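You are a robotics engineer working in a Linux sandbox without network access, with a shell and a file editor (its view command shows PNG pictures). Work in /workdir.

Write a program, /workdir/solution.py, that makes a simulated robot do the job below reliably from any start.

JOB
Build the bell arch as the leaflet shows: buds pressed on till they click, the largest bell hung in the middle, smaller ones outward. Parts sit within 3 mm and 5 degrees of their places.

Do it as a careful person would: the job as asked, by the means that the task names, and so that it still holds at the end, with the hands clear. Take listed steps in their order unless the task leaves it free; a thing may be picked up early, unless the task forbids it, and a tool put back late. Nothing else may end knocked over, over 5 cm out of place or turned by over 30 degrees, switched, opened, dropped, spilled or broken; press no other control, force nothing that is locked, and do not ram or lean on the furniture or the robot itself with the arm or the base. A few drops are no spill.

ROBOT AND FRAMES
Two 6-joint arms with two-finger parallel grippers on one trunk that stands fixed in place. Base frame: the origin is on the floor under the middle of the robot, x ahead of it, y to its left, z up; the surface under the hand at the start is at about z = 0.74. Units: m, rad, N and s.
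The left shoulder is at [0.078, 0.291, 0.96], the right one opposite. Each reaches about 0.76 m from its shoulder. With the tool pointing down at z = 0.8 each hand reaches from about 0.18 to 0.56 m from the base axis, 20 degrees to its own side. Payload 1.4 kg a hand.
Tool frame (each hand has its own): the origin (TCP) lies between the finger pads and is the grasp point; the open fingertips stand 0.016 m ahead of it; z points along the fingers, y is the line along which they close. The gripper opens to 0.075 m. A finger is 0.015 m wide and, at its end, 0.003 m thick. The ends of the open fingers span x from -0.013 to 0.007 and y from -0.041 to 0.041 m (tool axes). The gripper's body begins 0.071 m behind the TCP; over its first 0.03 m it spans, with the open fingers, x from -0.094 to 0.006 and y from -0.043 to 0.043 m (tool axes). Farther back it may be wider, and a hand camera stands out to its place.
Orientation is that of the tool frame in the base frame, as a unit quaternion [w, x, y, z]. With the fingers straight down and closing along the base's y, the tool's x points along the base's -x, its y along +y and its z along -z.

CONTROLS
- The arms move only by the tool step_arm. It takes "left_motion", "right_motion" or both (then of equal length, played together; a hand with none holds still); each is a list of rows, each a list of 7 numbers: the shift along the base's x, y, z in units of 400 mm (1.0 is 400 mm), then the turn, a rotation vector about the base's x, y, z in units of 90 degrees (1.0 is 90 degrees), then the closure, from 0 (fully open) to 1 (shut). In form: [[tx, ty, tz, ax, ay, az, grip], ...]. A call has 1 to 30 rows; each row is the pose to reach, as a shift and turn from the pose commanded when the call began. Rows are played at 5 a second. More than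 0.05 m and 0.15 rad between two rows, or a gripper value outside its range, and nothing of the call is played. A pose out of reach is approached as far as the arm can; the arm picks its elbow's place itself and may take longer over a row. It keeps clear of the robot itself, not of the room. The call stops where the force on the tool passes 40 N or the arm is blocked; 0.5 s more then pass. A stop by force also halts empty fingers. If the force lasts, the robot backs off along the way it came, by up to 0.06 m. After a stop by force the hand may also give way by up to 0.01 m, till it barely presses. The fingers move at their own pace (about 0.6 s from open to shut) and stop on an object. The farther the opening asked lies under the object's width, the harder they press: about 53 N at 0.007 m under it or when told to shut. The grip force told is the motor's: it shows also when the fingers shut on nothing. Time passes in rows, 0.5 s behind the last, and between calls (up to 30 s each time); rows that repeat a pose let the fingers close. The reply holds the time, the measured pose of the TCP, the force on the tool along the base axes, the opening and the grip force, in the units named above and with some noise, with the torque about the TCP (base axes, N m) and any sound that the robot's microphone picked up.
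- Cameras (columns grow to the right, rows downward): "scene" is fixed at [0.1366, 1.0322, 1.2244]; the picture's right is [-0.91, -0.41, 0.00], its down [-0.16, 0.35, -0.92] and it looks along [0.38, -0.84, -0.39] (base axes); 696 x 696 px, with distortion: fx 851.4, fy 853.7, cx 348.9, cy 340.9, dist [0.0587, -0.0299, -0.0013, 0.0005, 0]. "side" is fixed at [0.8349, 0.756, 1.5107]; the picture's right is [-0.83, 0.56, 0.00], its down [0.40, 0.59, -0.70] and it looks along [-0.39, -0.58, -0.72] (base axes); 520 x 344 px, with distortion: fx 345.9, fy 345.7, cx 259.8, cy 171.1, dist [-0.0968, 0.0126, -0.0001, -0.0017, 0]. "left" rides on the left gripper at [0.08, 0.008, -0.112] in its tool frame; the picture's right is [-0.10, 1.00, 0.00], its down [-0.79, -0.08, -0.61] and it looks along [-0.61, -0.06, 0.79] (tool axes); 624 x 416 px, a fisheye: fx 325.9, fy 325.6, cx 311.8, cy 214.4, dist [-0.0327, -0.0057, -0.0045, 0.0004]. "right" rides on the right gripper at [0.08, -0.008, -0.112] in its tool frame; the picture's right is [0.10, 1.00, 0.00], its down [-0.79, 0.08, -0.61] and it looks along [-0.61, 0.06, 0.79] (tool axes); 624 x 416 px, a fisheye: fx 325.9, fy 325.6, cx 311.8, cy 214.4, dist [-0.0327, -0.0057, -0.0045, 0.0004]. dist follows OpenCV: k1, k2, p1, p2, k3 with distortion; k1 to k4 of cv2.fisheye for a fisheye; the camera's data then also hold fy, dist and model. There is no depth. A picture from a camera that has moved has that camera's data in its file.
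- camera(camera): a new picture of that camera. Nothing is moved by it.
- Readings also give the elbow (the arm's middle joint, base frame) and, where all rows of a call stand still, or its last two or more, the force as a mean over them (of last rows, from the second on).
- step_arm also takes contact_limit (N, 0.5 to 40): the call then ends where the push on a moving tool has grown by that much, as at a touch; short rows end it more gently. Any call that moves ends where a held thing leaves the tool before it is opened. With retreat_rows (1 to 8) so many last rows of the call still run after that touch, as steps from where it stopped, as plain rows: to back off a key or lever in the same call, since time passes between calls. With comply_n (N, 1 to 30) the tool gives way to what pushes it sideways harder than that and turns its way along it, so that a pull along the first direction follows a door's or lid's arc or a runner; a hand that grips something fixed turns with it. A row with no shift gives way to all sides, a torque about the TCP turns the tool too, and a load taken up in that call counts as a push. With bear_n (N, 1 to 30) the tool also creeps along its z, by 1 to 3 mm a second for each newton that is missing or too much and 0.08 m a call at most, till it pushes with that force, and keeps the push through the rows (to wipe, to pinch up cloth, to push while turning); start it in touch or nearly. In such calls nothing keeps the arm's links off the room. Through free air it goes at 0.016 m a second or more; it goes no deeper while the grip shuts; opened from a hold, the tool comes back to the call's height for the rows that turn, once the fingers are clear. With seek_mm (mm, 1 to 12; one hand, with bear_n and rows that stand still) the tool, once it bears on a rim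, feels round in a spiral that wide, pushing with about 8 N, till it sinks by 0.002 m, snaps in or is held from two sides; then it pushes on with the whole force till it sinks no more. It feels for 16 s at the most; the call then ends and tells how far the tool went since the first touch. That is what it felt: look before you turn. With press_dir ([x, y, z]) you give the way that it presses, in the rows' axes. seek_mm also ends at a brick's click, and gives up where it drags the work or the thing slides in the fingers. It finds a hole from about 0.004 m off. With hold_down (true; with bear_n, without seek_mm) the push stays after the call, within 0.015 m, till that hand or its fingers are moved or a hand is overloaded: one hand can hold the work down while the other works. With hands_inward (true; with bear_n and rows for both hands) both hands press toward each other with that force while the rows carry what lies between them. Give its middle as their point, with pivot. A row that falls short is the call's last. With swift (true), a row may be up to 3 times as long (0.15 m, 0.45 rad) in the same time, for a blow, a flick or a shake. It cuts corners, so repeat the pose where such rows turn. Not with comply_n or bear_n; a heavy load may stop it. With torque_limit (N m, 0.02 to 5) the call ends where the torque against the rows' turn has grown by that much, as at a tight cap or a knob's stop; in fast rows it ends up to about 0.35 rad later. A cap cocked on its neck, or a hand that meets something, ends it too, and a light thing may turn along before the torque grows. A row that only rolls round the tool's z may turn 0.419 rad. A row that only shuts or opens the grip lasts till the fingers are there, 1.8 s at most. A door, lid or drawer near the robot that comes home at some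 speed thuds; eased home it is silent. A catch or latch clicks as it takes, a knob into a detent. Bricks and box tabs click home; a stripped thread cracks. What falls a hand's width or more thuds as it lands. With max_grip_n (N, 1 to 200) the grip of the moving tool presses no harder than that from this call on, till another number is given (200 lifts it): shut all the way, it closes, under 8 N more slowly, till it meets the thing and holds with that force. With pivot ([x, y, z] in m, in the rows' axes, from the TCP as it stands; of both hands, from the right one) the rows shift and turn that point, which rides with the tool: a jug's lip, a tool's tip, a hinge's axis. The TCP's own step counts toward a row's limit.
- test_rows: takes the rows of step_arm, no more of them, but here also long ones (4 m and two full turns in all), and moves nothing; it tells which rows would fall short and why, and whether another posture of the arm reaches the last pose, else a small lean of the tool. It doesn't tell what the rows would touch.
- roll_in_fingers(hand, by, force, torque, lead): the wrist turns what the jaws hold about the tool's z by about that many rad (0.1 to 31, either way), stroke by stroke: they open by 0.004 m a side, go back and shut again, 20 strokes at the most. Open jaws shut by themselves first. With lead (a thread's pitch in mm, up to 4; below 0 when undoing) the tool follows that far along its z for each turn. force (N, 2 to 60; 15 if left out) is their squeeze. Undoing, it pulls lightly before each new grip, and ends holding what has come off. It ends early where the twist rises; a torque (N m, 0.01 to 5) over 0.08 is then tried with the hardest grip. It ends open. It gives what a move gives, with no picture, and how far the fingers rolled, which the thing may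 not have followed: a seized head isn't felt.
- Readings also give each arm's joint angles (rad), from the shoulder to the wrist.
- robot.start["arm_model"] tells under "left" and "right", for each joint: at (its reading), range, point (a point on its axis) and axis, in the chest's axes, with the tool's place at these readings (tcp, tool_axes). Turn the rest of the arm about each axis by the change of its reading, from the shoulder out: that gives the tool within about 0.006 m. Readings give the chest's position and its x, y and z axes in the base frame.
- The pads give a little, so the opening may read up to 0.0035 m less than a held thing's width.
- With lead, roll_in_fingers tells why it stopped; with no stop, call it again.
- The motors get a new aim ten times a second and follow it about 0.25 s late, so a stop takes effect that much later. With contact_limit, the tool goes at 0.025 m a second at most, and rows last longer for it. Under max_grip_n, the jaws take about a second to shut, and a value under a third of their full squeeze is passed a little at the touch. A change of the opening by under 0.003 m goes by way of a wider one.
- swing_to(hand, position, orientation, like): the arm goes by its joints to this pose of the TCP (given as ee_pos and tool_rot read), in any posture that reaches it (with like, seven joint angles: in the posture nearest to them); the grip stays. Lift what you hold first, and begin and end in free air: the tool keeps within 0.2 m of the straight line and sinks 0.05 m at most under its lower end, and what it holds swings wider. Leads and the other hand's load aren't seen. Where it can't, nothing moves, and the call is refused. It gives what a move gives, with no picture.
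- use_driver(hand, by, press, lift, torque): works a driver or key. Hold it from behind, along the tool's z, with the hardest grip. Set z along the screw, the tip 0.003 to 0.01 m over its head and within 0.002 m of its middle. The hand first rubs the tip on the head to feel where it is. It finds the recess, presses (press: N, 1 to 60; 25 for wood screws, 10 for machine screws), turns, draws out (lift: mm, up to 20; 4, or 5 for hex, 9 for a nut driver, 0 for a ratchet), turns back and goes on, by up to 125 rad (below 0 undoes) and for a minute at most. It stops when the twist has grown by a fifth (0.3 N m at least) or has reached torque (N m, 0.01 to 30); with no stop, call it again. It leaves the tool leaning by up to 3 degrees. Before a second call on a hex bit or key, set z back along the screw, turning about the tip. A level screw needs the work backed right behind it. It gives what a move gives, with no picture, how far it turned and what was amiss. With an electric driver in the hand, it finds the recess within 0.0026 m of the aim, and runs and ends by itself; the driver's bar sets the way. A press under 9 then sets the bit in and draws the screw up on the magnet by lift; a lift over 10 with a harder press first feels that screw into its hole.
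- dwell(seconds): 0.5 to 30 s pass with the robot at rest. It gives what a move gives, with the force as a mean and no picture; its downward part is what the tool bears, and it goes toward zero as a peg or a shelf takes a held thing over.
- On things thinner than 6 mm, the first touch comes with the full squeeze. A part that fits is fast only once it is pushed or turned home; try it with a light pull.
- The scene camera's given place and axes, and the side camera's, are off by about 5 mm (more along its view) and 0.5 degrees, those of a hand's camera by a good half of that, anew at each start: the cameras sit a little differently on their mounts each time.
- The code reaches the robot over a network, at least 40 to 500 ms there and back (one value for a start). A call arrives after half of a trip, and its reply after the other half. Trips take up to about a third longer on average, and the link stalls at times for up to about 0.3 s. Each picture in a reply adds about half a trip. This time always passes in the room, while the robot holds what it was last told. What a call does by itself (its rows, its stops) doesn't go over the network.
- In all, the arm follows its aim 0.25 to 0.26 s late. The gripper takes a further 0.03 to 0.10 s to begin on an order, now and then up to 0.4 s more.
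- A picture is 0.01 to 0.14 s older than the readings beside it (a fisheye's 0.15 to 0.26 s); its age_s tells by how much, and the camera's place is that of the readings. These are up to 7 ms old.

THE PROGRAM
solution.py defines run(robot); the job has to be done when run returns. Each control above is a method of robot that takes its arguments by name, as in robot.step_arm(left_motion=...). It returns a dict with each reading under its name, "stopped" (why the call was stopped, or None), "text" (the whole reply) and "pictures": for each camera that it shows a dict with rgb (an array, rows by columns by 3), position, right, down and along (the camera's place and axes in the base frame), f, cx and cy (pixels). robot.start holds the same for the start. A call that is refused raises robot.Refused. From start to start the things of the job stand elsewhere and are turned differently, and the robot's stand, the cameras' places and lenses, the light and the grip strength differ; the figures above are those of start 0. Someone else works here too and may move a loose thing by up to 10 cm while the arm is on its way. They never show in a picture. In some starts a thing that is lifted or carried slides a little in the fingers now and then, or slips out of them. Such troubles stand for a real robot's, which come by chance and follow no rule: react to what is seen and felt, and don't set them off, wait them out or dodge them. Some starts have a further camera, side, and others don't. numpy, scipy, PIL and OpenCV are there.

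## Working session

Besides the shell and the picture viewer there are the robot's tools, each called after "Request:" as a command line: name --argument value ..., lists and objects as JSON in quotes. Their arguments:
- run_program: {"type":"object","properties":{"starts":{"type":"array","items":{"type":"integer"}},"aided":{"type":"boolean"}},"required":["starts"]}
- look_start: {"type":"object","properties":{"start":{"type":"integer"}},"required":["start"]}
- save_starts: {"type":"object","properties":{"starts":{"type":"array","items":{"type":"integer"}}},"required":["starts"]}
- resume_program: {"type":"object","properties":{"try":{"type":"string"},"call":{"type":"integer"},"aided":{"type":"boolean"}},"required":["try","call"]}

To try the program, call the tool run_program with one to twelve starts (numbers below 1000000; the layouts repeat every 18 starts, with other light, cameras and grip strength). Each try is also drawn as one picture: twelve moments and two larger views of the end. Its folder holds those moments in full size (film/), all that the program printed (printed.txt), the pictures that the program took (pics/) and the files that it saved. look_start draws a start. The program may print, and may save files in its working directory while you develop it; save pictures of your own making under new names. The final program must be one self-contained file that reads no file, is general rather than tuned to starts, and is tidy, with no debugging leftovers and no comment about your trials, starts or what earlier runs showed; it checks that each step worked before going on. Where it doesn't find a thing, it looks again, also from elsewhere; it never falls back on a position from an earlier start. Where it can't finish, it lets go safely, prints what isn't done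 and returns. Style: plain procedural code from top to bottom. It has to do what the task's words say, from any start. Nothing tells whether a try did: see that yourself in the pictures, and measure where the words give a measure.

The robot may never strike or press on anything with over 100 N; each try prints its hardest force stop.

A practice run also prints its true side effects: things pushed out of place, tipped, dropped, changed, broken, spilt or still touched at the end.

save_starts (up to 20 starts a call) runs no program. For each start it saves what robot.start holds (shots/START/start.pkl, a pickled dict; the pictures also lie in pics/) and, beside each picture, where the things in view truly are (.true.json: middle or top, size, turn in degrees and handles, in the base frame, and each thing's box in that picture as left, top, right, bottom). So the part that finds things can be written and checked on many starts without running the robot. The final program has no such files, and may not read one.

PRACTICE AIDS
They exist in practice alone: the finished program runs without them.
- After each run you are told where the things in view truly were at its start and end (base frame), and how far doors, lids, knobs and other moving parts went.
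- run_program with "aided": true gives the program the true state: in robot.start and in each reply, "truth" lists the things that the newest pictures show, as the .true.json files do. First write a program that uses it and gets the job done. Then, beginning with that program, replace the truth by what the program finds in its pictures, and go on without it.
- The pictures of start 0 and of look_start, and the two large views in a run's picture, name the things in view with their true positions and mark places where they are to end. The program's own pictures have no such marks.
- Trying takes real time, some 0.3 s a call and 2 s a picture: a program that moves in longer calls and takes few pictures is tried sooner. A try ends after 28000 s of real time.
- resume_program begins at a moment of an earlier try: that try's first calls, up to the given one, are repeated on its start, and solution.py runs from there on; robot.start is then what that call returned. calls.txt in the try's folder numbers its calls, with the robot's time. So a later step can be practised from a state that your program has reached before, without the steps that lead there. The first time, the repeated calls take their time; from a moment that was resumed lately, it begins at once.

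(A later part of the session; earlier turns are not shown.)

```bash
cd /workdir && cat src/65_find.py
```

```text
# ---------------------------------------------------------------- finding the things

KIT = {"plinth": 1, "lintel": 1, "post": 2, "bud": 2, "large": 1, "medium": 2, "small": 2, "tiny": 2}
MIDDLE = {"plinth": 20, "lintel": 15, "post": 80, "bud": 15, "large": 18, "medium": 15, "small": 13, "tiny": 11, "leaflet": 0}


def new_thing(kind, T):
    return SimpleNamespace(kind=kind, T=T, placed=False, match=0.0)


def things_of(job, kind):
    return [thing for thing in job.things if thing.kind == kind]


def others(job, *some):
    return [thing for thing in job.things if not any(thing is one for one in some)]


def middle_of(thing):
    return apply(thing.T, MIDDLE[thing.kind] * MM * UP)


def on_board(job, points, margin=0.0):
    return np.all(np.abs(apply(inverse(job.board), points)[..., :2]) < np.array(FELT_HALF) * MM + 0.005 + margin, -1)


def ground_height(job, points):
    height = np.where(on_board(job, points), FELT_TOP, TABLE_TOP)
    for plinth in things_of(job, "plinth"):
        over = np.all(np.abs(apply(inverse(plinth.T), points)[..., :2]) < np.array(PLINTH_TOP) * MM / 2, -1)
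        height = np.where(over, plinth.T[2, 3] + 0.035, height)
    return height


def screens(job, view, thing):
    """The fingers and the other things, in the camera's frame."""
    back = inverse(view["T"])
    return view["fingers"] + [(job.shapes[other.kind], back @ other.T) for other in others(job, thing)]


def best_views(views, point, count):
    """Near views from differing directions that have this point in their clear part."""
    showing, chosen = [view for view in views if pick(view["clear"], pixels_of(view, point))], []

    def cost(view):
        ray = view["T"][:3, 3] - point
        likeness = max([unit(ray) @ unit(other["T"][:3, 3] - point) for other in chosen] + [0.8])
        return np.linalg.norm(ray) + likeness

    while showing and len(chosen) < count:
        chosen.append(showing.pop(int(np.argmin([cost(view) for view in showing]))))
    return chosen


def match_shape(job, thing, T, views, spread, reaches=(8, 4, 2), guesses=0, spacing=3.0):
    """Fit a thing's pose to some views, starting from T. Each view's aim may be a little off."""
    pivot = MIDDLE[thing.kind] * MM * UP
    backs = [inverse(view["T"]) for view in views]
    wobble = [0.003] * 2 * len(views) if len(views) > 1 else []

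    def place(x):
        moved, aims = nudged(T, x, pivot), np.r_[x[6:], 0, 0].reshape(-1, 2)
        return [frame(turn(0, a) @ turn(1, b)) @ back @ moved for back, (a, b) in zip(backs, aims)]

    targets = [(view, job.shapes[thing.kind], screens(job, view, thing)) for view in views]
    found = fit(targets, place, np.r_[spread, wobble], reaches=reaches, guesses=guesses, spacing=spacing)
    return dict(found, T=nudged(T, found["x"], pivot), kind=thing.kind)


def best_match(tries):
    return max(tries, key=lambda found: found["match"], default=None)


def find_leaflet(job, views):
    points = ground_points(TABLE_TOP + 0.01)
    paper, _ = votes(views, points, lambda view: (1 - view["stuff"][..., WOOD]) * (view["rgb"][..., 2] > 0.6 * np.percentile(view["rgb"][..., 2], 97)))
    paper *= ~on_board(job, points, 0.01) & (points[..., 0] > job.board[0, 3]) & on_board(job, points, 0.25)
    front = (paper > 0.3) * (np.cumsum(paper > 0.3, 0) * GROUND_CELL < 0.05)
    leaflet, tries = new_thing("leaflet", None), []
    for _, x, y, yaw in best_rectangles(front, np.array([0.025, LEAFLET[0] * MM / 2]), np.arange(-30, 31, 5) * DEG, 0.05)[:4]:
        T = flat_frame(x, y, TABLE_TOP, yaw) @ frame(p=(-0.025, 0, 0))
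        facing = [view for view in views if view["T"][0, 3] < T[0, 3]]
        tries.append(match_shape(job, leaflet, T, facing, [0.03, 0.04, 1e-4, 1e-4, 1e-4, 0.1], (40, 20, 8, 4), 300, 8.0))
    leaflet.T = max(tries, key=lambda found: found["match"] * found["count"])["T"]
    job.things.append(leaflet)


def find_long_thing(job, views, kind):
    """The plinth or the lintel, from a bar of rosewood in the ground map."""
    half, height, stances = {"plinth": ((0.056, 0.2), 0.778, [frame()]),
                             "lintel": ((0.016, 0.19), 0.778, [frame(p=(0, 0, 0.006)), frame(turn(1, np.pi / 2), (-0.011, 0, 0.011))])}[kind]
    points = ground_points(height)
    wood, _ = votes(views, points, lambda view: view["rosewood"])
    for other in job.things:
        if other.kind in ("plinth", "leaflet"):
            local, shape = apply(inverse(other.T), points)[..., :2], job.shapes[other.kind]
            wood[np.all((local > shape["low"][:2]) & (local < shape["high"][:2]), -1)] = 0
    thing, tries = new_thing(kind, None), []
    for _, x, y, yaw in best_rectangles(wood, np.array(half), np.arange(0, 180, 3) * DEG, 0.015)[:2]:
        near = sorted(views, key=lambda view: np.linalg.norm(view["T"][:2, 3] - (x - 0.1, y)))[:7]
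        for T in (flat_frame(x, y, FELT_TOP, yaw + flip) @ stance for flip in (0, np.pi) for stance in stances):
            spread = [0.008, 0.01, 0.004] + list(0.04 * np.abs(T[:3, 0]) + 0.04 * np.abs(T[:3, 1]) + 0.03 * UP)
            tries.append(match_shape(job, thing, T, near, spread, (14, 8, 4, 2), 200, 5.0))
    for shift in 0.007 * circle(1, 4)[0]:
        T = best_match(tries)["T"] @ frame(p=shift)
        tries.append(match_shape(job, thing, T, near, [0.003] * 3 + [0.01] * 3, (4, 3, 2), 0, 5.0))
    if best_match(tries)["match"] > 0.4:
        add_thing(job, best_match(tries))


def without_known_wood(job, view):
    """The view with the wooden things that are known already taken out of its clear part."""
    wood = np.zeros(view["clear"].shape, np.uint8)
    for thing in things_of(job, "plinth") + things_of(job, "lintel") + things_of(job, "post"):
        skin = job.shapes[thing.kind]["skin"]
        for piece in (skin[np.abs(skin[:, 1] - y) < 0.06] for y in np.unique(np.round(skin[:, 1], 1))):
            cv2.fillConvexPoly(wood, cv2.convexHull(pixels_of(view, apply(thing.T, piece)).astype(np.int32)), 1)
    return dict(view, clear=view["clear"] & ((wood == 0) | (view["stuff"][..., BRASS] > 0.5)))


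def find_standing_posts(job, views):
    """Posts on their pegs, from slim columns of rosewood."""
    points = np.array([ground_points(height) for height in (0.795, 0.82, 0.845)])
    wood = votes([without_known_wood(job, view) for view in views], points, lambda view: view["rosewood"])[0]
    column = np.sort([cv2.GaussianBlur(layer, (0, 0), 1.5) - 0.8 * cv2.blur(layer, (15, 15)) for layer in wood], 0)[:2].mean(0)
    column *= on_board(job, points[0], 0.3)
    for _ in range(8):
        spot = points[0][np.unravel_index(np.argmax(column), column.shape)]
        column[np.linalg.norm(points[0] - spot, axis=-1) < 0.025] = 0
        T = flat_frame(*spot[:2], ground_height(job, spot), 0.0)
        near = best_views(views, apply(T, 0.08 * UP), 4)
        if near and "post" in missing(job):
            found = match_shape(job, new_thing("post", None), T, near, resting_spread(T, 0.008), (12, 6, 3, 2), 100)
            if found["match"] > 0.45 and found["count"] > 60:
                add_thing(job, found)


def stances_of(kind):
    """Ways in which a small thing may stand, lie or lean, with a cost for the rarer ones."""
    lying = 105 if kind in BELLS else 90
    step = 5 if kind == "post" else 15
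    tilts = [(0, 0.0)] + [(tilt, 0.25) for tilt in (35, 50, 65, 78, 130)] + [(lying, 0.0)]
    turns = [(turn(2, yaw) @ turn(1, tilt * DEG), cost) for tilt, cost in tilts for yaw in np.arange(0, 360 if tilt else 1, step) * DEG]
    return np.array([R for R, _ in turns]), np.array([cost for _, cost in turns])


def rough_poses(job, views, kind, eye, ray):
    """The poses with their brass on this ray whose volume the views fill best with the right colour."""
    shape, (R, cost) = job.shapes[kind], stances_of(kind)
    brass = (np.mean(POST_BAND) if kind == "post" else MIDDLE[kind] + 2) * MM * UP
    above = ((brass - shape["skin"]) @ R[:, 2].T).max(0)
    poses, costs = [], []
    for ground in (TABLE_TOP, FELT_TOP, FELT_TOP + 0.035):
        spot = eye + ray * ((ground + above - eye[2]) / ray[2])[:, None]
        spot += (0.011 if kind == "post" else 0.0) * unit(ray * [1, 1, 0]) * np.abs(R[:, 2, 2:])
        beside = spot[:, None] + 0.012 * circle(1, 4)[0]
        keep = np.any(np.abs(ground_height(job, beside) - ground) < 0.01, 1)
        poses.append(frame(R, spot - R @ brass)[keep])
        costs.append(cost[keep])
    poses, costs = np.concatenate(poses), np.concatenate(costs)
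    if not len(poses):
        return []
    points = shape["core"] @ poses[:, :3, :3].transpose(0, 2, 1) + poses[:, None, :3, 3]
    if kind == "post":
        flanks = points + 0.022 * unit(np.cross(poses[:, None, :3, 2], ray)) * np.sign(shape["core"][:, :1])
        score = (votes(views, points, lambda view: view["rosewood"])[0] - votes(views, flanks, lambda view: view["rosewood"])[0]).mean(1)
    else:
        filled, weight = votes(views, points, lambda view: view["stuff"][..., BRASS])
        score = ((2 * filled - 1) * np.minimum(weight / 0.2, 1)).mean(1)
    score, standing = score - 0.3 * costs, poses[:, 2, 2] > 0.99
    best = [np.flatnonzero(group)[np.argmax(score[group])] for group in (standing, ~standing & (costs == 0), costs > 0) if group.any()]
    return [(score[k] * shape["area"], kind, poses[k]) for k in best if score[k] > 0.05]


def resting_spread(T, shift, yaw=0.2):
    """How far a resting thing's pose may be off: one that stands can hardly tilt."""
    tilt = 0.008 if T[2, 2] > 0.99 else 0.12
    return [shift, shift, 0.002, tilt, tilt, yaw]


def settled_match(job, thing, T, views, shift, reaches, guesses):
    """Fit a thing that rests on something. Poses in which it could not rest by itself count for less."""
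    found = match_shape(job, thing, T, views, resting_spread(T, shift), reaches, guesses)
    T = found["T"]
    if 0.95 < T[2, 2] < 0.995:
        upright = nudged(T, np.r_[0, 0, 0, np.cross(T[:3, 2], UP)], MIDDLE[thing.kind] * MM * UP)
        return best_match([dict(found, match=found["match"] - 0.05), match_shape(job, thing, upright, views, resting_spread(upright, shift), reaches)])
    return dict(found, match=found["match"] - 0.04 * (not (T[2, 2] > 0.99 or -0.35 < T[2, 2] < 0.1)))


def turn_ring(job, found, views):
    """Try a bell's ring in all directions and keep the best."""
    thing = new_thing(found["kind"], None)
    turned = [found["T"] @ frame(turn(2, yaw)) for yaw in np.arange(0, 180, 30) * DEG]
    return best_match([settled_match(job, thing, T, views, 0.002, (4, 2, 2), 0) for T in turned])


def identify(job, views, view, pixel, kinds):
    """The small thing that best explains a patch of brass at this pixel, or None."""
    eye, ray = view["T"][:3, 3], view["T"][:3, :3] @ pixel_ray(view["lens"], pixel)
    spot = eye + ray * (FELT_TOP + 0.01 - eye[2]) / ray[2]
    near = [view] + [other for other in best_views(views, spot, 4) if other is not view][:3]
    rough = sorted((guess for kind in kinds for guess in rough_poses(job, near, kind, eye, ray)), key=lambda guess: -guess[0])
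    rough = [guess for guess in rough if guess[1] != "post"][:7] + [guess for guess in rough if guess[1] == "post"]
    tries = [settled_match(job, new_thing(kind, None), T, near, 0.005, (10, 5, 3, 2), 100) for _, kind, T in rough]
    tries = sorted((found for found in tries if found["count"] > 25), key=lambda found: -found["match"])[:2]
    tries = [turn_ring(job, found, near) if found["kind"] in BELLS and found["match"] > 0.3 else found for found in tries]
    return best_match(tries)


def brass_patches(job, view):
    """Middles and sizes (square mm) of the patches of brass that may lie on the table."""
    count, _, stats, middles = cv2.connectedComponentsWithStats(((view["stuff"][..., BRASS] > 0.5) & view["clear"]).astype(np.uint8))
    for pixel, area in zip(middles[1:], stats[1:, cv2.CC_STAT_AREA]):
        ray = view["T"][:3, :3] @ pixel_ray(view["lens"], pixel)
        distance = (FELT_TOP + 0.01 - view["T"][2, 3]) / min(ray[2], -1e-3)
        size = area * (distance / view["lens"]["f"] / MM) ** 2
        spot = view["T"][:3, 3] + distance * ray
        if area > 12 and 50 < size < 4000 and distance < 0.75 and on_board(job, spot, 0.3):
            yield distance, pixel, spot


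def explained(job, view, spot):
    """Whether a known thing lies on the way from the camera to this spot."""
    point = apply(inverse(view["T"]), spot)[None]
    return any(hidden(point * (1.0 if thing.kind == "leaflet" else 1.12), job.shapes[thing.kind], inverse(view["T"]) @ thing.T, 1)[0]
               for thing in job.things if thing.kind != "plinth")


def missing(job):
    return [kind for kind, count in KIT.items() if len(things_of(job, kind)) < count]


def add_thing(job, found):
    thing = new_thing(found["kind"], found["T"])
    thing.match = found["match"]
    apart = all(np.linalg.norm(middle_of(other) - middle_of(thing)) > 0.02 for other in job.things)
    x, y, z = apply(inverse(things_of(job, "leaflet")[0].T), middle_of(thing)) / MM
    printed = abs(y) < LEAFLET[0] / 2 and x > z * LEAFLET[1] / LEAFLET[2] - 6
    if apart and not printed and thing.kind in missing(job):
        job.things.append(thing)


def find_things(job, views):
    """Add to the known things those of the missing ones that these views show."""
    for kind in ("plinth", "lintel"):
        if kind in missing(job):
            find_long_thing(job, views, kind)
    if "post" in missing(job):
        find_standing_posts(job, views)
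    views = [without_known_wood(job, view) for view in views]
    patches = sorted(((*patch, view) for view in views for patch in brass_patches(job, view)), key=lambda patch: patch[0])
    doubtful = []
    for _, pixel, spot, view in patches:
        if set(missing(job)) - {"plinth", "lintel"} and not explained(job, view, spot):
            found = identify(job, views, view, pixel, list(KIT)[2:])
            if found and found["match"] > 0.5:
                add_thing(job, found)
            elif found and found["match"] > (0.3 if found["kind"] == "post" else 0.38):
                doubtful.append(found)
    for found in sorted(doubtful, key=lambda found: -found["match"]):
        add_thing(job, found)
```

```bash
cd /workdir && cat src/70_plan.py src/75_search.py
```

```text
# ---------------------------------------------------------------- choosing grips and places

def blocks_of(kind):
    """Boxes and cylinders (middle, half sizes; in mm) that enclose a thing."""
    if kind in BELLS:
        radius, height = BELLS[kind]
        body = height - BELL_HEAD
        return [((0, 0, 0.1 * body), (radius, 0.1 * body)), ((0, 0, 0.35 * body), (0.83 * radius, 0.15 * body)),
                ((0, 0, 0.7 * body), (0.7 * radius, 0.2 * body)), ((0, 0, height - 13), (2, 11.3, 13))]
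    return {"post": [((0, 0, 10), (7, 10)), ((0, 0, 82), (14.5, 63)), ((0, 0, 162), (5, 17))],
            "bud": [((0, 0, 14), (11, 14)), ((0, 0, 34), (6, 7))],
            "plinth": [((0, 0, 6.5), (50, 195, 6.5)), ((0, 0, 24), (44, 188, 11))],
            "lintel": [((0, 0, 11), (11, 185, 11)), ((6, 0, 33), (4, 134, 11)), ((6, 0, 52), (4, 30, 11))]
            + [((-30, k * HOOK_PITCH, 12.5), (20, 2, 5)) for k in range(-3, 4)],
            "leaflet": [((20, 0, 149), (20, LEAFLET[0] / 2, 149))]}[kind]


def solids_of(thing):
    """A thing's blocks, grown by a margin that is wider round what topples easily."""
    T = thing.T @ frame(turn(1, np.arctan2(LEAFLET[1], LEAFLET[2]))) if thing.kind == "leaflet" else thing.T
    shaky = thing.kind == "post" and not thing.placed and T[2, 2] > 0.5
    margin = 0.008 if shaky else 0.004 if thing.kind == "leaflet" else 0.0 if thing.placed else 0.002
    return [solid(T, np.array(middle) * MM, np.array(half) * MM, margin) for middle, half in blocks_of(thing.kind)]


def ground_solids(job):
    blocks = [((0, 0, -9), (FELT_HALF[0] + 5, FELT_HALF[1] + 5, 9))]
    for x, y, length, width, height in (RIB, (*CUP[:3], *CUP[2:4])):
        blocks += [((x, side * y, height / 2), (length / 2, width / 2, height / 2)) for side in (-1, 1)]
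    return ([solid(job.board, np.array(middle) * MM, np.array(half) * MM) for middle, half in blocks]
            + [solid(frame(), (0.6, 0, TABLE_TOP - 0.05), (0.6, 1.5, 0.05))])


def obstacles(job, arm, *ignored):
    return fixed_solids(arm.hand) + [part for thing in others(job, *ignored) for part in solids_of(thing)]


def new_grip(name, point, width, tilt, headings, cost, depth=9.0, force=200.0):
    """A way to hold a thing: tool poses in its frame, all alike by the thing's symmetry."""
    R = tool_axes(np.array(headings) * DEG, tilt * DEG)
    return SimpleNamespace(name=name, tilt=tilt, width=width * MM, gap=(width + 18) * MM, cost=cost, force=force, point=np.array(point) * MM,
                           poses=frame(R, (point - R @ (-1.0, 0, depth)) * MM))


def grips_of(kind):
    round_about = np.arange(0, 360, 15)
    if kind == "post":
        return [new_grip("pin", (0, 0, 160), 9.8, tilt, round_about, abs(tilt - 15) / 80)
                for tilt in (-90, -75, -60, -45, -20, 0, 10, 20, 30, 40, 50, 65, 72, 80, 90)]
    if kind == "bud":
        return [new_grip("base", (0, 0, 13.5 if abs(tilt) < 55 else 9), 22, tilt, round_about, abs(tilt - 30) / 100, 9.5)
                for tilt in (-90, -75, -60, -45, 0, 10, 20, 30, 40, 50, 66, 73, 80, 90)]
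    if kind == "lintel":
        return ([new_grip("crest", (6.25, 0, 45), 7.5, tilt, [heading], 0.1 + abs(tilt) / 200, 5) for heading in (90, -90) for tilt in (-15, 0, 15, 30)]
                + [new_grip("hooks", (-35, side * HOOK_PITCH / 2, 12), HOOK_PITCH + 4, tilt, [heading], abs(tilt - best) / 100)
                   for side in (-1, 1) for heading, best, tilts in ((0, 35, (20, 28, 35, 42, 50, 65, 90)), (180, 10, (0, 8, 16, 24))) for tilt in tilts])
    radius, height = BELLS[kind]
    ring, body = height - RING_RADIUS - RING_WIRE, height - BELL_HEAD
    return ([new_grip("ring", (0, 0, ring), 2 * (RING_RADIUS + RING_WIRE), tilt, (0, 180), abs(tilt - 35) / 150, 7, 20.0) for tilt in (0, 10, 20, 30, 40)]
            + [new_grip("skirt", (0, 0, 0.6 * body), 1.6 * radius, tilt, (heading, heading + 180), 0.4 + abs(wrap(heading, 180)) / 150, 11.5, 20.0)
               for tilt in (-100, -80, -62, 20, 45, 65, 80, 92, 105) for heading in range(0, 180, 15)])


def rate(job, arm, ways, openings, solids):
    """A mark for each row of tool poses: higher with more room for the joints and the hand, -inf where it will not do."""
    q = solve_joints(arm.base, ways)
    joints = joint_room(arm, q).min(1)
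    marks = np.full(len(ways), -np.inf)
    valid = np.flatnonzero(joints > 0.035)
    for stage in range(ways.shape[1]):
        centres, radii = arm_balls(arm, q[valid, stage], openings[valid])
        room, above = gaps(centres, radii, solids), gaps(centres, radii, ground_solids(job))
        mark = np.minimum(room / 0.012, 1) + 0.5 * np.minimum(joints[valid] / 0.25, 1) - 0.1 * np.abs(q[valid, stage, 4:]).sum(1)
        marks[valid] = np.where((room > 0.001) & (above > 0.001), mark if stage == 0 else np.minimum(mark, marks[valid]), -np.inf)
        valid = valid[np.isfinite(marks[valid])]
    for hand, T in job.refused:
        if hand == arm.hand:
            marks -= 0.6 * (np.abs(ways[:, 0] - T)[:, :3].max(1) @ (1, 1, 1, 10) < 0.7)
    return marks


def backed(T, by=0.045):
    return T @ frame(p=(0, 0, -by))


def new_spot(T, approach, pitches=(0,), pivot=(0.0, 0.0, 0.0), **more):
    """Where a thing lies or is to go, the shifts that it comes by, and how far it may be pitched about pivot when let go."""
    return SimpleNamespace(**dict(dict(T=T, approach=np.array(approach), pitches=pitches, pivot=pivot, goal=False, cost=0.0), **more))


def pitched(job, kind, spot, tools, pitch):
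    """Tool poses turned about their own y through the spot's pivot; a thing set down like that keeps its height."""
    pivot = apply(spot.T, spot.pivot)
    R = rotation(tools[:, :3, 1] * pitch * DEG)
    lift = 0.0 if spot.goal or not pitch else BELLS[kind][0] * MM * abs(np.sin(pitch * DEG))
    return frame(R @ tools[:, :3, :3], pivot + lift * UP + (R @ (tools[:, :3, 3] - pivot)[..., None])[..., 0])


def choices(job, arm, thing, spot, numbers):
    """For those of the numbered grips that will do at this spot: (mark, tool pose, pitch)."""
    grips = job.grips[thing.kind]
    numbers = [k for k in numbers if not (spot.goal and grips[k].name == "crest")]
    if not numbers:
        return {}
    owner = np.concatenate([[k] * len(grips[k].poses) for k in numbers])
    plain = spot.T @ np.concatenate([grips[k].poses for k in numbers])
    solids = obstacles(job, arm, thing)
    if thing.kind == "lintel":
        solids += solids_of(SimpleNamespace(kind="lintel", T=spot.T, placed=True))[:3 * (grips[numbers[0]].name == "hooks")]
    best = {}
    for pitch in spot.pitches:
        tools = pitched(job, thing.kind, spot, plain, pitch)
        ways = np.stack([tools, backed(tools)] + [shifted(tools, by) for by in spot.approach], 1)
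        marks = rate(job, arm, ways, np.array([grips[k].gap for k in owner]), solids)
        for k, mark, tool in zip(owner, marks - abs(pitch) / 60 - spot.cost, tools):
            if mark - grips[k].cost > best.get(k, (-np.inf,))[0]:
                best[k] = (mark - grips[k].cost, tool, pitch)
    return best


def all_choices(job, thing, spot, wanted=None):
    """The same for both hands, under the key (hand, grip's number)."""
    grips, found = job.grips[thing.kind], {}
    for hand in HANDS:
        for name in sorted({grip.name for grip in grips}):
            numbers = [k for k, grip in enumerate(grips) if grip.name == name and (wanted is None or (hand, k) in wanted)]
            found.update({(hand, k): choice for k, choice in choices(job, job.arms[hand], thing, spot, numbers).items()})
    return found


def where_it_lies(thing):
    return new_spot(thing.T, [0.035 * UP])


def in_socket(plinth, slot):
    return plinth @ frame(p=np.array([SOCKET_X, slot * SPAN, 35 - ENTRY["post"]]) * MM)


def goals_of(job, kind):
    """The free places of this kind of part in the arch."""
    plinth = things_of(job, "plinth")[0].T
    shoulders = {post.slot: apply(post.T, SHOULDER * MM * UP) for post in things_of(job, "post") if post.placed}
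    if kind == "post":
        spots = [new_spot(in_socket(plinth, slot), [0.026 * UP, 0.05 * UP], slot=slot) for slot in (-1, 1)]
    elif kind == "lintel":
        span = shoulders[1] - shoulders[-1]
        axes = np.array([unit(np.cross(span, UP)), unit(span), np.cross(unit(np.cross(span, UP)), unit(span))]).T
        spots = [new_spot(frame(axes, shoulders[-1] + span / 2), [0.047 * UP], slot=0)]
    elif kind == "bud":
        spots = [new_spot(frame(plinth[:3, :3], shoulders[slot] + BAR[1] * MM * UP), [0.027 * UP], slot=slot) for slot in (-1, 1)]
    else:
        lintel, ring = things_of(job, "lintel")[0].T, (BELLS[kind][1] - RING_RADIUS - RING_WIRE) * MM * UP
        axes, number = turn(2, yaw_of(lintel)), list(BELLS).index(kind)
        spots = [new_spot(frame(axes, apply(lintel, np.array([HOOK[2][0], slot * HOOK_PITCH, HUNG_RING]) * MM) - ring),
                          np.array([(0, 0, 4), (-9, 0, 9.5), (-23, 0, 11)]) * MM @ axes.T, (0, -12, 12, -24, 24, -34, 34), ring, slot=slot)
                 for slot in sorted({-number, number})]
    taken = [thing.slot for thing in things_of(job, kind) if thing.placed]
    return [SimpleNamespace(**dict(vars(spot), goal=True)) for spot in spots if spot.slot not in taken]


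def resting_spots(job, thing, near):
    """Free places on the felt or the plinth to put a thing down for a new grip, those close to near first."""
    kind, skin = thing.kind, job.shapes[thing.kind]["skin"]
    plinth = things_of(job, "plinth")[0].T
    places = [apply(job.board, (x, y, 0)) for x in np.arange(-0.12, 0.13, 0.04) for y in np.arange(-0.39, 0.4, 0.06)]
    places += [apply(plinth, (-0.024, y, 0.035)) for y in (-0.1, -0.05, 0, 0.05, 0.1)]
    if kind == "lintel":
        turns = [turn(2, yaw_of(plinth) + yaw * DEG) for yaw in (0, 180, 20, -20)]
    else:
        standing = {"post": [], "bud": [0]}.get(kind, range(0, 180, 30))
        lying = turn(1, (105 if kind in BELLS else 90) * DEG)
        turns = [turn(2, yaw * DEG) for yaw in standing] + [turn(2, yaw * DEG) @ lying for yaw in range(0, 360, 40)]
    around = [part for other in others(job, thing) for part in solids_of(other)] + ground_solids(job)[1:-1] + fixed_solids("left")
    for place in sorted(places, key=lambda place: np.linalg.norm((place - near)[:2])):
        for R in turns:
            offset = R @ (MIDDLE[kind] * MM * UP) * [1, 1, 0] + (skin @ R[2]).min() * UP
            T = frame(R, place - offset)
            points = apply(T, skin)
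            low = points[points[:, 2] < place[2] + 0.002]
            level = np.all(np.abs(ground_height(job, low) - place[2]) < 0.005) and np.all(on_board(job, low, -0.012))
            raised = points + np.maximum(place[2] + 0.008 - points[:, 2:], 0) * UP
            if level and gaps(raised[None], 0.0, around)[0] > 0.0055:
                tipped = (0, -15, -25, -33) if kind in BELLS and R[2, 2] > 0.9 else (0,)
                yield new_spot(shifted(T, 0.001 * UP), [0.025 * UP], tipped, cost=0.0 if R[2, 2] > 0.9 else 0.2)


def new_move(job, thing, key, take, spot, leave, mark):
    return SimpleNamespace(thing=thing, hand=key[0], grip=job.grips[thing.kind][key[1]], take=take[1], spot=spot, leave=leave[1], pitch=leave[2], mark=mark)


def best_move(moves):
    return max(moves, key=lambda move: move.mark, default=None)


def plan_move(job, kind):
    """The next pick and place on the way of a part of this kind into the arch, or None."""
    loose = [thing for thing in things_of(job, kind) if not thing.placed]
    goals = goals_of(job, kind)
    takes = [all_choices(job, thing, where_it_lies(thing)) for thing in loose]
    leaves = [[all_choices(job, thing, spot) for spot in goals] for thing in loose]
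    moves = [new_move(job, thing, key, take[key], spot, leave[key], min(take[key][0], leave[key][0]) + 0.3 * (take[key][0] + leave[key][0])
                      - np.linalg.norm((thing.T - spot.T)[:3, 3]))
             for thing, take, row in zip(loose, takes, leaves) for spot, leave in zip(goals, row) for key in take if key in leave]
    if moves:
        return best_move(moves)
    for thing, take, row in zip(loose, takes, leaves):
        onward = {key: max(leave[key][0] for leave in row if key in leave) for leave in row for key in leave}
        for _ in range(2 if take and onward else 0):
            move, onward = plan_detour(job, thing, take, onward, goals[0].T[:3, 3])
            if move:
                return move
    return None


def plan_detour(job, thing, take, onward, near):
    """A move to a resting place where one of the onward grips can be taken; else the grips that would lead to such a place."""
    moves, useful = [], []
    for spot in resting_spots(job, thing, (near + thing.T[:3, 3]) / 2):
        retake = all_choices(job, thing, new_spot(spot.T, [0.035 * UP]), onward)
        if retake:
            mark = max(min(choice[0], onward[key]) for key, choice in retake.items())
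            useful.append((mark, spot))
            moves += [new_move(job, thing, key, take[key], spot, leave, min(mark, leave[0], take[key][0]) + 0.3 * (mark + leave[0] + take[key][0]))
                      for key, leave in all_choices(job, thing, spot, take).items()]
        if moves and best_move(moves).mark > 2.0 - 0.03 * len(useful):
            break
    before = {}
    for mark, spot in [] if moves else sorted(useful, key=lambda pair: -pair[0])[:12]:
        for key, leave in all_choices(job, thing, spot).items():
            before[key] = max(before.get(key, -np.inf), min(mark, leave[0]))
    return best_move(moves), before


# ---------------------------------------------------------------- getting about, and searching

SURVEY = {"left": [(0.27, 0.20, 1.0, -15, 0), (0.45, 0.27, 0.99, -65, 8), (0.42, 0.36, 0.99, 0, 32), (0.40, 0.45, 0.99, 75, 10),
                   (0.36, 0.54, 0.99, -30, 10), (0.27, 0.44, 1.0, 10, 0), (0.22, 0.57, 0.99, 25, 0)],
          "right": [(0.27, -0.07, 0.99, 15, 0), (0.39, -0.08, 0.99, 75, 12), (0.42, -0.16, 0.99, 10, 30), (0.44, -0.22, 0.99, -60, 12),
                    (0.43, -0.40, 0.99, 55, 8), (0.28, -0.24, 1.0, -10, 0), (0.26, -0.4, 1.0, -5, 0)]}


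def load_of(job, arm):
    if arm.held is None:
        return None
    skin = apply(arm.grasp, job.shapes[arm.held.kind]["skin"])
    return np.c_[skin, np.full(len(skin), 0.002)]


def travel(job, arm, T):
    """Take the tool to T on a clear way."""
    goal = solve_joints(arm.base, T)
    if joint_room(arm, goal) < 0:
        return False
    other = other_arm(job, arm)
    centres, radii = arm_balls(other, posture(other)[None], other.opening)
    solids = (obstacles(job, arm, arm.held) + ground_solids(job)
              + [solid(frame(), centre, (0, 0), radius + 0.015) for centre, radius in zip(centres[0], radii) if radius > 0.011])
    corners = plan_path(arm, posture(arm), goal, solids, max(arm.opening, arm.asked), load_of(job, arm))
    return corners is not None and play(job, arm, timed(arm, corners, 1.0 if arm.held is None else 0.6) + [goal])


def park(job, arm):
    T = frame(tool_axes(SIDE[arm.hand] * 45 * DEG, 0), (0.21, SIDE[arm.hand] * 0.48, 1.02))
    return np.linalg.norm((pose(arm) - T)[:3, 3]) < 0.03 or travel(job, arm, T)


def survey(job):
    """Pictures of the whole table from high enough to pass over everything."""
    views = []
    for hand in HANDS:
        arm = job.arms[hand]
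        for x, y, z, yaw, tilt in SURVEY[hand]:
            q = solve_joints(arm_base(hand), frame(tool_axes(yaw * DEG, tilt * DEG), (x, y, z)))
            play(job, arm, timed(arm, [posture(arm), q]) + [q])
            views.append(take_view(job, arm))
    return views


def look_at(job, point, earlier, distance=0.27):
    """A new picture of a point, from where nothing hides it and unlike the earlier ones; None if there is no such place."""
    R = np.array([tool_axes(yaw * DEG, tilt * DEG) for yaw in range(-105, 106, 15) for tilt in (-15, 0, 15, 30)])
    rays, options = [unit(view["T"][:3, 3] - point) for view in earlier], []
    for arm in job.arms.values():
        tools = np.concatenate([frame(R, point - R @ (arm.mount[:3, 3] + far * unit((-forward, 0, 1))))
                                for far in (distance, 1.25 * distance, 1.6 * distance) for forward in (0.2, 0.5)])
        eyes = (tools @ arm.mount)[:, :3, 3]
        solids = obstacles(job, arm)
        marks = rate(job, arm, np.stack([tools, shifted(tools, -0.03 * UP)], 1), np.full(len(tools), FULL_OPENING), solids)
        sight = point + unit(eyes - point)[:, None] * np.arange(0.05, distance, 0.008)[:, None]
        marks -= (gaps(sight, 0.0, solids) < 0.01) + 3 * np.linalg.norm(eyes - point, axis=1) + 0.3 * np.linalg.norm(tools[:, :3, 3] - pose(arm)[:3, 3], axis=1)
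        marks -= 3 * np.max([np.maximum(unit(eyes - point) @ ray, 0.7) for ray in rays] + [np.full(len(eyes), 0.7)], 0)
        marks[tools[:, 2, 3] < job.safe_height] = -np.inf
        options += [(marks[k], arm, tools[k]) for k in np.argsort(-marks)[:3] if np.isfinite(marks[k])]
    for _, arm, T in sorted(options, key=lambda option: -option[0]):
        arm.asked = FULL_OPENING
        if park(job, other_arm(job, arm)) and travel(job, arm, T):
            return take_view(job, arm)
    return None


def search(job, kind, near=None):
    """Look for a missing thing of this kind: round the place where it was last, then all over the table."""
    standing = "post" in missing(job) or any(not post.placed for post in things_of(job, "post"))
    job.safe_height = 0.975 if standing else 0.86
    rounds = [] if near is None else [[near] * 2, [near + 0.09 * way for way in circle(1, 4)[0]]]
    rounds += [[apply(job.board, (x, y, 0)) for x in (-0.1, 0.2)] for y in (0, 0.2, -0.2, 0.4, -0.4, 0.55, -0.55)] * 2
    views, count = [], len(things_of(job, kind))
    for points in rounds:
        for point in points:
            view = look_at(job, np.r_[point[:2], FELT_TOP + 0.01], views[-4:])
            views += [view] if view else []
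        find_things(job, views[-6:])
        if len(things_of(job, kind)) > count:
            return True
    return False


def lose(job, thing):
    """Forget where a thing is, and search for it."""
    job.things = others(job, thing)
    return search(job, thing.kind, middle_of(thing))
```

```bash
cd /workdir && cat src/80_skills.py src/90_main.py; cat dev/exp_run.py dev/cfg.py dev/rv.py dev/t34.py dev/t24.py
```

```text
# ---------------------------------------------------------------- keeping things in sight

def refit(job, thing, views, shift=0.004):
    """Fit a loose thing anew where it is believed to lie. False if it is not there."""
    if thing.kind in ("plinth", "lintel"):
        found = match_shape(job, thing, thing.T, views, [shift, shift, 0.0015, 0.01, 0.02, 0.02], (14, 7, 4, 2), 150, 4.0)
    else:
        found = settled_match(job, thing, thing.T, views, shift, (14, 7, 4, 2), 150)
        found = turn_ring(job, found, views) if thing.kind in BELLS and found["match"] > 0.25 and len(views) == 1 else found
    if found["match"] < 0.35 or found["count"] < 25:
        return False
    flipped = thing.kind in BELLS and thing.T[:3, 1] @ found["T"][:3, 1] < 0
    thing.T, thing.match = found["T"] @ frame(turn(2, np.pi * flipped)), found["match"]
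    return True


def fit_held(job, arm, view):
    """Update where the held thing sits in the fingers, allowing for a slip. False if it is not seen there."""
    thing, back, first = arm.held, inverse(arm.mount), arm.first_grasp
    pivot = inverse(first)[:3, 3]
    targets = [(view, job.shapes[thing.kind], screens(job, view, thing))]
    spin = 0.15 * np.abs(first[:3, 2]) * (thing.kind in BELLS)
    tries = []
    for slack, reaches in ((1, (6, 4, 2, 2)), (3, (14, 7, 3, 2)), (8, (36, 16, 8, 4, 2))):
        spread = np.r_[0.0006 * slack, 0.0005, 0.0006 * slack, np.array([0.02, 0.03 * slack, 0.02]) + spin]
        found = fit(targets, lambda x: [back @ nudged(first, x, pivot)], spread, reaches=reaches, guesses=100 * slack)
        tries.append(dict(found, match=found["match"] - 0.04 * (slack > 1), slipped=slack > 1))
    found = best_match(tries)
    if found["match"] < 0.27 or arm.opening < 0.003:
        return False
    arm.grasp = nudged(first, found["x"], pivot)
    arm.first_grasp = arm.grasp if found["slipped"] else first
    thing.T, thing.match = pose(arm) @ arm.grasp, found["match"]
    return True


def arch_parts(job, *kinds):
    return [thing for thing in job.things if (thing.placed or thing.kind == "plinth") and thing.kind in (kinds or KIT)]


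def fit_body(job, view, body, riders, point, spread, reaches):
    """Fit some things as one body that turns about this point, and move its riders along. False if it is not seen there."""
    centre, back = frame(p=point), inverse(view["T"])
    targets = [(view, job.shapes[thing.kind], screens(job, view, thing)) for thing in body]

    def change(x):
        return nudged(centre, x) @ inverse(centre)

    found = fit(targets, lambda x: back @ change(x) @ np.array([thing.T for thing in body]), spread, reaches=reaches, guesses=150)
    if found["match"] < 0.33 or found["count"] < 40:
        return False
    for thing in riders:
        thing.T, thing.match = change(found["x"]) @ thing.T, found["match"]
    return True


def fit_support(job, view, kind, point):
    """Update the pose of what a part of this kind is to sit on. The posts have some play, and the lintel may lean."""
    if kind in BELLS:
        top = arch_parts(job, "lintel", "bud", *BELLS)
        return any(fit_body(job, view, arch_parts(job, "lintel"), top, point, np.array([0.002, 0.002, 0.0015, 0.006, 0.02, 0.008]) * slack,
                            (8 * slack, 6, 3, 2)) for slack in (1, 4))
    plinth, posts = things_of(job, "plinth")[0], arch_parts(job, "post")
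    for post in posts:
        post.T = in_socket(plinth.T, post.slot)
    if not fit_body(job, view, arch_parts(job, "plinth", "post", "lintel"), arch_parts(job), point,
                    [0.002, 0.002, 0.001, 0.004, 0.004, 0.008], (12, 6, 3, 2)):
        return False
    for post in posts * (kind != "post"):
        fit_body(job, view, [post], [post], post.T[:3, 3], [0.0003, 0.0003, 1e-5, 1e-4, 1e-4, 1e-4], (3, 2))
    return True


# ---------------------------------------------------------------- taking and leaving

def let_go(job, arm, opening):
    """Open the fingers and draw them back."""
    if arm.held is not None:
        arm.held.T = pose(arm) @ arm.grasp
    arm.held = None
    set_fingers(job, arm, opening, max_grip_n=200)
    glide(job, arm, backed(pose(arm)), 0.012)


def lookout(job, arm, thing, tool):
    """A pose above the grip from which the thing can be seen with the fingers well clear of it."""
    tools = np.array([shifted(backed(tool, back), rise * UP) for back, rise in ((0.07, 0.01), (0.06, 0.0), (0.045, 0.0))])
    marks = rate(job, arm, tools[:, None], np.full(len(tools), arm.asked), obstacles(job, arm, thing))
    return tools[np.argmax(np.minimum(marks, 0.8))]


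def take(job, move):
    """Pick a thing up. False if that has to be planned anew."""
    arm, thing, grip = job.arms[move.hand], move.thing, move.grip
    planned, arm.asked = thing.T, grip.gap
    if not (park(job, other_arm(job, arm)) and travel(job, arm, lookout(job, arm, thing, move.take))):
        job.refused.append((move.hand, move.take))
        return False
    views = [take_view(job, arm)]
    if not refit(job, thing, views):
        lose(job, thing)
        return False
    change = misfit(planned, thing.T, grip.point)
    if np.linalg.norm(change[:3]) > 0.008 or np.linalg.norm(change[3:]) > 0.25:
        return False
    local = inverse(planned) @ move.take
    glide(job, arm, backed(thing.T @ local, 0.03), 0.012)
    settle(job, arm, backed(thing.T @ local, 0.03), 0.003)
    views.append(take_view(job, arm))
    if not refit(job, thing, views, 0.002):
        return False
    glide(job, arm, backed(thing.T @ local, 0.012))
    glide(job, arm, thing.T @ local)
    settle(job, arm, thing.T @ local, 0.0015)
    set_fingers(job, arm, 0.0, max_grip_n=grip.force)
    move.origin, move.take = thing.T, pose(arm)
    if abs(arm.opening + 0.001 - grip.width) > 0.005:
        let_go(job, arm, grip.gap)
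        job.refused.append((move.hand, move.take))
        return False
    grasp = inverse(pose(arm)) @ thing.T
    arm.held, arm.grasp = thing, shifted(grasp, (0, -apply(grasp, grip.point)[1], 0))
    arm.first_grasp = arm.grasp
    glide(job, arm, shifted(pose(arm), 0.035 * UP))
    return True


def spot_now(job, move):
    if not move.spot.goal:
        return move.spot
    return next(spot for spot in goals_of(job, move.thing.kind) if spot.slot == move.spot.slot)


def key_points(arm, spot):
    """The points of the held thing that have to be exact, in the tool's frame."""
    return apply(arm.grasp, [SPAN * MM * Y_AXIS, -SPAN * MM * Y_AXIS] if arm.held.kind == "lintel" else [spot.pivot])


def aim_for(job, arm, move):
    """The tool's pose in which the held thing is at its spot."""
    kind, spot = move.thing.kind, spot_now(job, move)
    tool = spot.T @ inverse(move.spot.T) @ move.leave
    held = tool @ arm.grasp
    if kind == "lintel":
        tool = spot.T @ inverse(arm.grasp)
    elif kind in BELLS and spot.goal:
        tool = frame(turn(2, 0.6 * wrap(yaw_of(inverse(held) @ spot.T), np.pi))) @ tool
    elif not move.pitch:
        tool = frame(rotation(np.cross(held[:3, 2], spot.T[:3, 2]))) @ tool
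    tool = shifted(tool, apply(spot.T, spot.pivot) - apply(tool @ arm.grasp, spot.pivot))
    skin = job.shapes[kind]["spots"]
    return shifted(tool, (not spot.goal) * (apply(spot.T, skin)[:, 2].min() - apply(tool @ arm.grasp, skin)[:, 2].min()) * UP)


def line_up(job, arm, move, by, tolerance, hover=None):
    """Bring the held thing to its goal shifted by so much, going by pictures of both. Returns the tool's aim, or None."""
    tool = shifted(aim_for(job, arm, move), by)
    for _ in range(3):
        settle(job, arm, tool, max(tolerance, 0.001), key_points(arm, move.spot), hover)
        view, spot = take_view(job, arm), spot_now(job, move)
        if not (fit_held(job, arm, view) and fit_support(job, view, arm.held.kind, apply(spot.T, spot.pivot))):
            return None
        before, tool = tool, shifted(aim_for(job, arm, move), by)
        if joint_room(arm, solve_joints(arm.base, tool)) < 0:
            return None
        if max(np.linalg.norm(misfit(before, tool, point)[:3]) for point in key_points(arm, move.spot)) < max(0.003, 2 * tolerance):
            break
    settle(job, arm, tool, tolerance, key_points(arm, move.spot), hover)
    return tool


def push_home(job, arm, tool, point):
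    """Push a part that has entered down to its seat; a bud has to click. False if it sticks on the way."""
    seat = apply(tool, point)[2]
    if arm.held.kind == "bud":
        for _ in range(6):
            if "snap" in arm.heard or "click" in arm.heard:
                return True
            sink(job, arm, point, min(seat, apply(pose(arm), point)[2]) - 0.004)
        return "snap" in arm.heard or "click" in arm.heard
    for _ in range(4):
        height = apply(pose(arm), point)[2] - seat
        glide(job, arm, shifted(tool, max(height - 0.014, -0.004) * UP), 0.004, touching=True)
        print("  home", misfit(pose(arm), tool, point)[:3] * 1000, arm.force)
        if height < 0.01 and apply(pose(arm), point)[2] - seat < 0.002:
            return True
    return apply(pose(arm), point)[2] - seat < 0.004


def lower_onto(job, arm, move):
    """Lower the held part into its hole or onto its pins. Where it catches, lift it and try beside."""
    entry, depth = ENTRY[arm.held.kind] * MM, 0.011 if arm.held.kind == "lintel" else 0.007
    for ahead, aside in ((0, 0), (1, 0), (-1, 0), (0, 1), (0, -1), (2, 0), (-2, 0), (1, 1), (-1, -1), (1, -1), (-1, 1), (3, 0), (-3, 0), (0, 0)):
        across = unit(pose(arm)[:3, 1] * [1, 1, 0])
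        tool = line_up(job, arm, move, entry * UP + 0.0012 * (aside * across + ahead * np.cross(across, UP)), 0.0003, 0.006)
        if tool is None:
            return False
        point, arm.heard = key_points(arm, move.spot).mean(0), ""
        for _ in range(3):
            above = sink(job, arm, point, apply(tool, point)[2] - depth)
            if above < 0.003:
                break
        print("  lower", ahead, aside, misfit(pose(arm), tool, point)[:3] * 1000, arm.force, arm.heard.split())
        if above < 0.003 and push_home(job, arm, shifted(tool, -entry * UP), point):
            return True
        glide(job, arm, shifted(tool, 0.007 * UP), 0.005)
    return False


def hang(job, arm, move):
    """Pass the held bell's ring over the hook's tip and down into its dip, correcting the way at every step."""
    tool, corners = aim_for(job, arm, move), spot_now(job, move).approach
    for by in ((corners[2] + corners[1]) / 2, corners[1], (corners[1] + corners[0]) / 2, corners[0]):
        glide(job, arm, shifted(tool, by), 0.005)
        settle(job, arm, shifted(tool, by), 0.0025, key_points(arm, move.spot))
        print("  hang", misfit(pose(arm), shifted(tool, by), key_points(arm, move.spot)[0])[:3] * 1000, end="")
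    return arm.opening > 0.003


def seated(job, thing, spot, view):
    """Whether the picture shows a part at its place in the arch."""
    thing.T = spot.T
    spread = [0.003, 0.003, 0.002, 0.2, 0.2, 0.2] if thing.kind in BELLS else [0.0015] * 3 + [0.01] * 3
    found = match_shape(job, thing, spot.T, [view], spread, (12, 6, 3, 2), 200)
    miss = misfit(spot.T, found["T"], spot.pivot)
    print("  check", round(found["match"], 2), miss[:3] * 1000, miss[3:] / DEG)
    return found["match"] > 0.33 and np.linalg.norm(miss[:2]) < 0.008 and abs(miss[2]) < 0.005


def set_down(job, arm, move):
    if not travel(job, arm, shifted(aim_for(job, arm, move), 0.025 * UP)):
        return False
    fit_held(job, arm, take_view(job, arm))
    tool = aim_for(job, arm, move)
    glide(job, arm, shifted(tool, 0.008 * UP))
    glide(job, arm, shifted(tool, -0.003 * UP), 0.004)
    let_go(job, arm, move.grip.gap)
    move.thing.T = move.spot.T
    return True


def put_in(job, arm, move):
    """Bring the held part into the arch and let it go there. False if it is still in the hand or was lost on the way."""
    thing, start = move.thing, move.spot.approach[-1]
    if not travel(job, arm, shifted(aim_for(job, arm, move), start)) or line_up(job, arm, move, start, 0.0015 if thing.kind in BELLS else 0.003) is None:
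        return False
    if not (hang if thing.kind in BELLS else lower_onto)(job, arm, move):
        return False
    let_go(job, arm, move.grip.width + 0.012)
    view, spot = take_view(job, arm), spot_now(job, move)
    fit_support(job, view, thing.kind, apply(spot.T, spot.pivot))
    if seated(job, thing, spot_now(job, move), view):
        thing.placed, thing.slot = True, spot.slot
    else:
        lose(job, thing)
    return True


def do_move(job, move):
    """One pick and place. A thing that cannot be left as planned goes back to where it lay."""
    arm, thing = job.arms[move.hand], move.thing
    if not take(job, move):
        return
    if fit_held(job, arm, take_view(job, arm)) and (put_in if move.spot.goal else set_down)(job, arm, move):
        return
    print("  failed", arm.opening, arm.heard.split())
    job.refused.append((move.hand, move.leave))
    back = SimpleNamespace(**dict(vars(move), spot=new_spot(move.origin, []), leave=move.take, pitch=0))
    if arm.opening < 0.001 or not set_down(job, arm, back):
        let_go(job, arm, FULL_OPENING)
        lose(job, thing)


# ---------------------------------------------------------------- the job

STEPS = ("post", "lintel", "bud", "large", "medium", "small", "tiny")


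def prepare(robot):
    job = SimpleNamespace(robot=robot, shapes=make_shapes(), grips={kind: grips_of(kind) for kind in STEPS}, things=[], refused=[],
                          arms={hand: new_arm(robot.start, hand) for hand in HANDS}, safe_height=0.975)
    views = survey(job)
    for hand in HANDS:
        calibrate_mount(job, job.arms[hand], [view for view in views if view["hand"] == hand])
    calibrate_arms(job, views)
    find_leaflet(job, views)
    find_things(job, views)
    return job


def build_arch(job):
    for kind in STEPS:
        for _ in range(12):
            if sum(thing.placed for thing in things_of(job, kind)) == KIT[kind]:
                break
            if all(thing.placed for thing in things_of(job, kind)):
                search(job, kind)
            move = plan_move(job, kind)
            if move is None:
                print("no move", kind)
                return
            do_move(job, move)


def run(robot):
    job = prepare(robot)
    build_arch(job)
    for arm in job.arms.values():
        park(job, arm)


# dev harness: logs, state dumps, resume
import sys,copy,pickle,os,time,traceback; sys.path.insert(0,'/workdir/dev')
from proxy import Proxy
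np.set_printoptions(precision=1,suppress=True,linewidth=200)
CFG=dict(resume=None,stop=None); exec(open('/workdir/dev/cfg.py').read(),CFG)
_do_move,_prepare,_take_view,_run=do_move,prepare,take_view,run
def _state(job): return copy.deepcopy({k:v for k,v in vars(job).items() if k not in('robot','shapes','grips')})
def do_move(job,move):
    pickle.dump(_state(job),open(f'state{job.robot.n}.pkl','wb')); g=move.grip
    print(f"#{job.robot.n} t{job.robot.clock:.0f} r{time.time()-job.robot.t0:.0f} {move.thing.kind} {'goal %d'%move.spot.slot if move.spot.goal else 'rest'} {move.hand} {g.name} {g.tilt} p{move.pitch} m{move.mark:.1f} from",(middle_of(move.thing)*1000).round(),flush=True)
    if CFG['stop']==move.thing.kind: raise RuntimeError('stop')
    return _do_move(job,move)
def take_view(job,arm):
    job.robot.note('view',{'hand':arm.hand,'by':[f.name for f in traceback.extract_stack()[-4:-1]],'n':job.robot.n+1},_state(job))
    return _take_view(job,arm)
def prepare(robot):
    if not CFG['resume']:
        job=_prepare(robot); print('found',[(t.kind[:3],round(t.match*100)) for t in job.things],'missing',missing(job)); return job
    run_,n=CFG['resume']; robot.n=n
    return SimpleNamespace(robot=robot,shapes=make_shapes(),grips={k:grips_of(k) for k in STEPS},**pickle.load(open(f'/workdir/runs/{run_}/state{n}.pkl','rb')))
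def run(robot):
    robot=Proxy(robot)
    try: _run(robot)
    except Exception: print(traceback.format_exc()[-600:])
    print('end',robot.n,robot.clock,round(time.time()-robot.t0))
resume=None
from lib import *
import copy
_f='/workdir/tmp/shapes.pkl'
if not os.path.exists(_f) or os.path.getmtime(_f)<max(os.path.getmtime(f'/workdir/src/{k}.py') for k in('15_sizes','20_shapes')): pickle.dump(make_shapes(),open(_f,'wb'))
SH=pickle.load(open(_f,'rb'))
class Run:
    def __init__(s,name):
        s.L=read(name); s.calls={}; s.views={}; n=0; last=None
        for e in s.L[1:]:
            if e[0]=='view':
                n=e[1]['n']-1; s.views[n+1]=dict(e[1],state=e[2])
                if last: s.views[last]['after']=e[2]
                last=n+1
            else: n+=1; s.calls[n]=e
    def job(s,n,after=False):
        v=s.views[n]; job=SimpleNamespace(shapes=SH,**copy.deepcopy(v['state'])); arm=job.arms[v['hand']]
        view=hand_view(job,arm,s.calls[n][2]['pictures'][v['hand']])
        if after and 'after' in v:
            job=SimpleNamespace(shapes=SH,**copy.deepcopy(v['after'])); a=job.arms[v['hand']]; a.read,a.side=arm.read,arm.side; arm=a
        if arm.held is not None: arm.held.T=pose(arm)@arm.grasp
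        return job,arm,view
    def truth(s,n): return s.calls[n][2].get('truth',[])
    def ls(s,a=0,b=9999): print(*[f"{n}:{v['hand'][0]}:{v['by'][-1]}" for n,v in s.views.items() if a<=n<=b])
    def pic(s,n,K=1,centre=None,size=None,after=True,plain=False):
        job,arm,view=s.job(n,after)
        im=draw(view,[] if plain else [(SH[t.kind],inverse(view['T'])@t.T,screens(job,view,t)) for t in job.things]+[(sh,T,[]) for sh,T in view['fingers']],K,flip=False)
        if size:
            c=np.array(centre if centre is not None else (312,250),float)
            if len(c)==3: c=pixels_of(view,c)
            c=(c*K).astype(int); im=np.pad(im,((size,size),(size,size),(0,0)))[c[1]+size//2:c[1]+size//2+size,c[0]+size//2:c[0]+size//2+size]
        im=np.ascontiguousarray(im[::-1,::-1]); cv2.putText(im,str(n),(3,14),0,.5,(255,255,255),1); return im
    def moves(s,a,b):
        for n in range(a,b+1):
            name,kw,r=s.calls[n]
            if name!='step_arm': print(n,name); continue
            h='left' if 'left_motion' in kw else 'right'; m=np.array(kw[h+'_motion'])
            print(n,h[0],len(m),(m[-1,:3]*400).round(1),(m[-1,3:6]*90).round(1),'->',(np.array(r[h+'_ee_pos'])*1000).round(1),'F',r[h+'_ft_force'],'w',round(r[h+'_gripper_width']*1000,1),r['stopped'] or '',{k:v for k,v in r.items() if not k.startswith(('left','right','chest')) and k not in('stopped','clock','truth','pictures','taken') or ' hand ' in k} or '',{k:v for k,v in kw.items() if 'motion' not in k} or '')
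def history(R,names,a=0,b=9999):
    seen={}
    for n in sorted(R.views):
        for t in R.truth(n):
            if any(k in t['name'] for k in names) and a<=n<=b:
                key=(t['name'],tuple(t['centre']),t.get('tilt'))
                if key not in seen: seen[key]=n; print(n,t['name'][-8:],[round(v*1000) for v in t['centre']],t['yaw'],t.get('tilt'),end=' | ')
    print()
from rv import *
GR={k:grips_of(k) for k in list(KIT)[1:]}
def state(run,n):
    job=SimpleNamespace(shapes=SH,grips=GR,**pickle.load(open(f'../runs/{run}/state{n}.pkl','rb'))); return job
if __name__=='__main__':
  job=state('007_start9',150); t=things_of(job,'lintel')[0]; g=goals_of(job,'lintel')[0]
  def show(c): return {(h[0],GR['lintel'][k].name[0],GR['lintel'][k].tilt):round(v[0],1) for (h,k),v in c.items()}
  print('take',show(all_choices(job,t,where_it_lies(t)))); print('leave',show(all_choices(job,t,g)))
  for s in resting_spots(job,t,g.T[:3,3]): print(s.T[:3,3],round(yaw_of(s.T)/DEG),show(all_choices(job,t,s)))
from t20 import *
GR={k:grips_of(k) for k in list(KIT)[1:]}
def simulate(n,job=None):
    if job is None:
        job=SimpleNamespace(shapes=SH); job.arms,job.board,job.things=pickle.load(open(f'../tmp/world{n}.pkl','rb'))
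    job.grips=GR; job.refused=[]; out=[]; t0=time.time()
    for kind in ('post','lintel','bud','large','medium','small','tiny'):
        for it in range(8):
            if all(t.placed for t in things_of(job,kind)): break
            m=plan_move(job,kind)
            if m is None:
                t=[t for t in things_of(job,kind) if not t.placed][0]; g=goals_of(job,kind)[0]
                out.append(f'{kind}:FAIL(take{len(all_choices(job,t,where_it_lies(t)))},leave{len(all_choices(job,t,g))})'); t.T,t.placed,t.slot=g.T,True,g.slot; continue
            g=m.grip; out.append(f"{kind[:2]}{'' if m.spot.goal else '~'}{m.hand[0].upper()}{g.name[0]}{g.tilt}"+(f'p{m.pitch}' if m.pitch else '')+(f'({m.mark:.1f})' if m.mark<.9 else ''))
            m.thing.T=m.spot.T
            if m.spot.goal: m.thing.placed,m.thing.slot=True,m.spot.slot
    print(n,f'{time.time()-t0:.0f}s',*out,flush=True)
if __name__=='__main__':
    for n in [int(a) for a in sys.argv[1:]] or sorted(RUNS): simulate(n)
```

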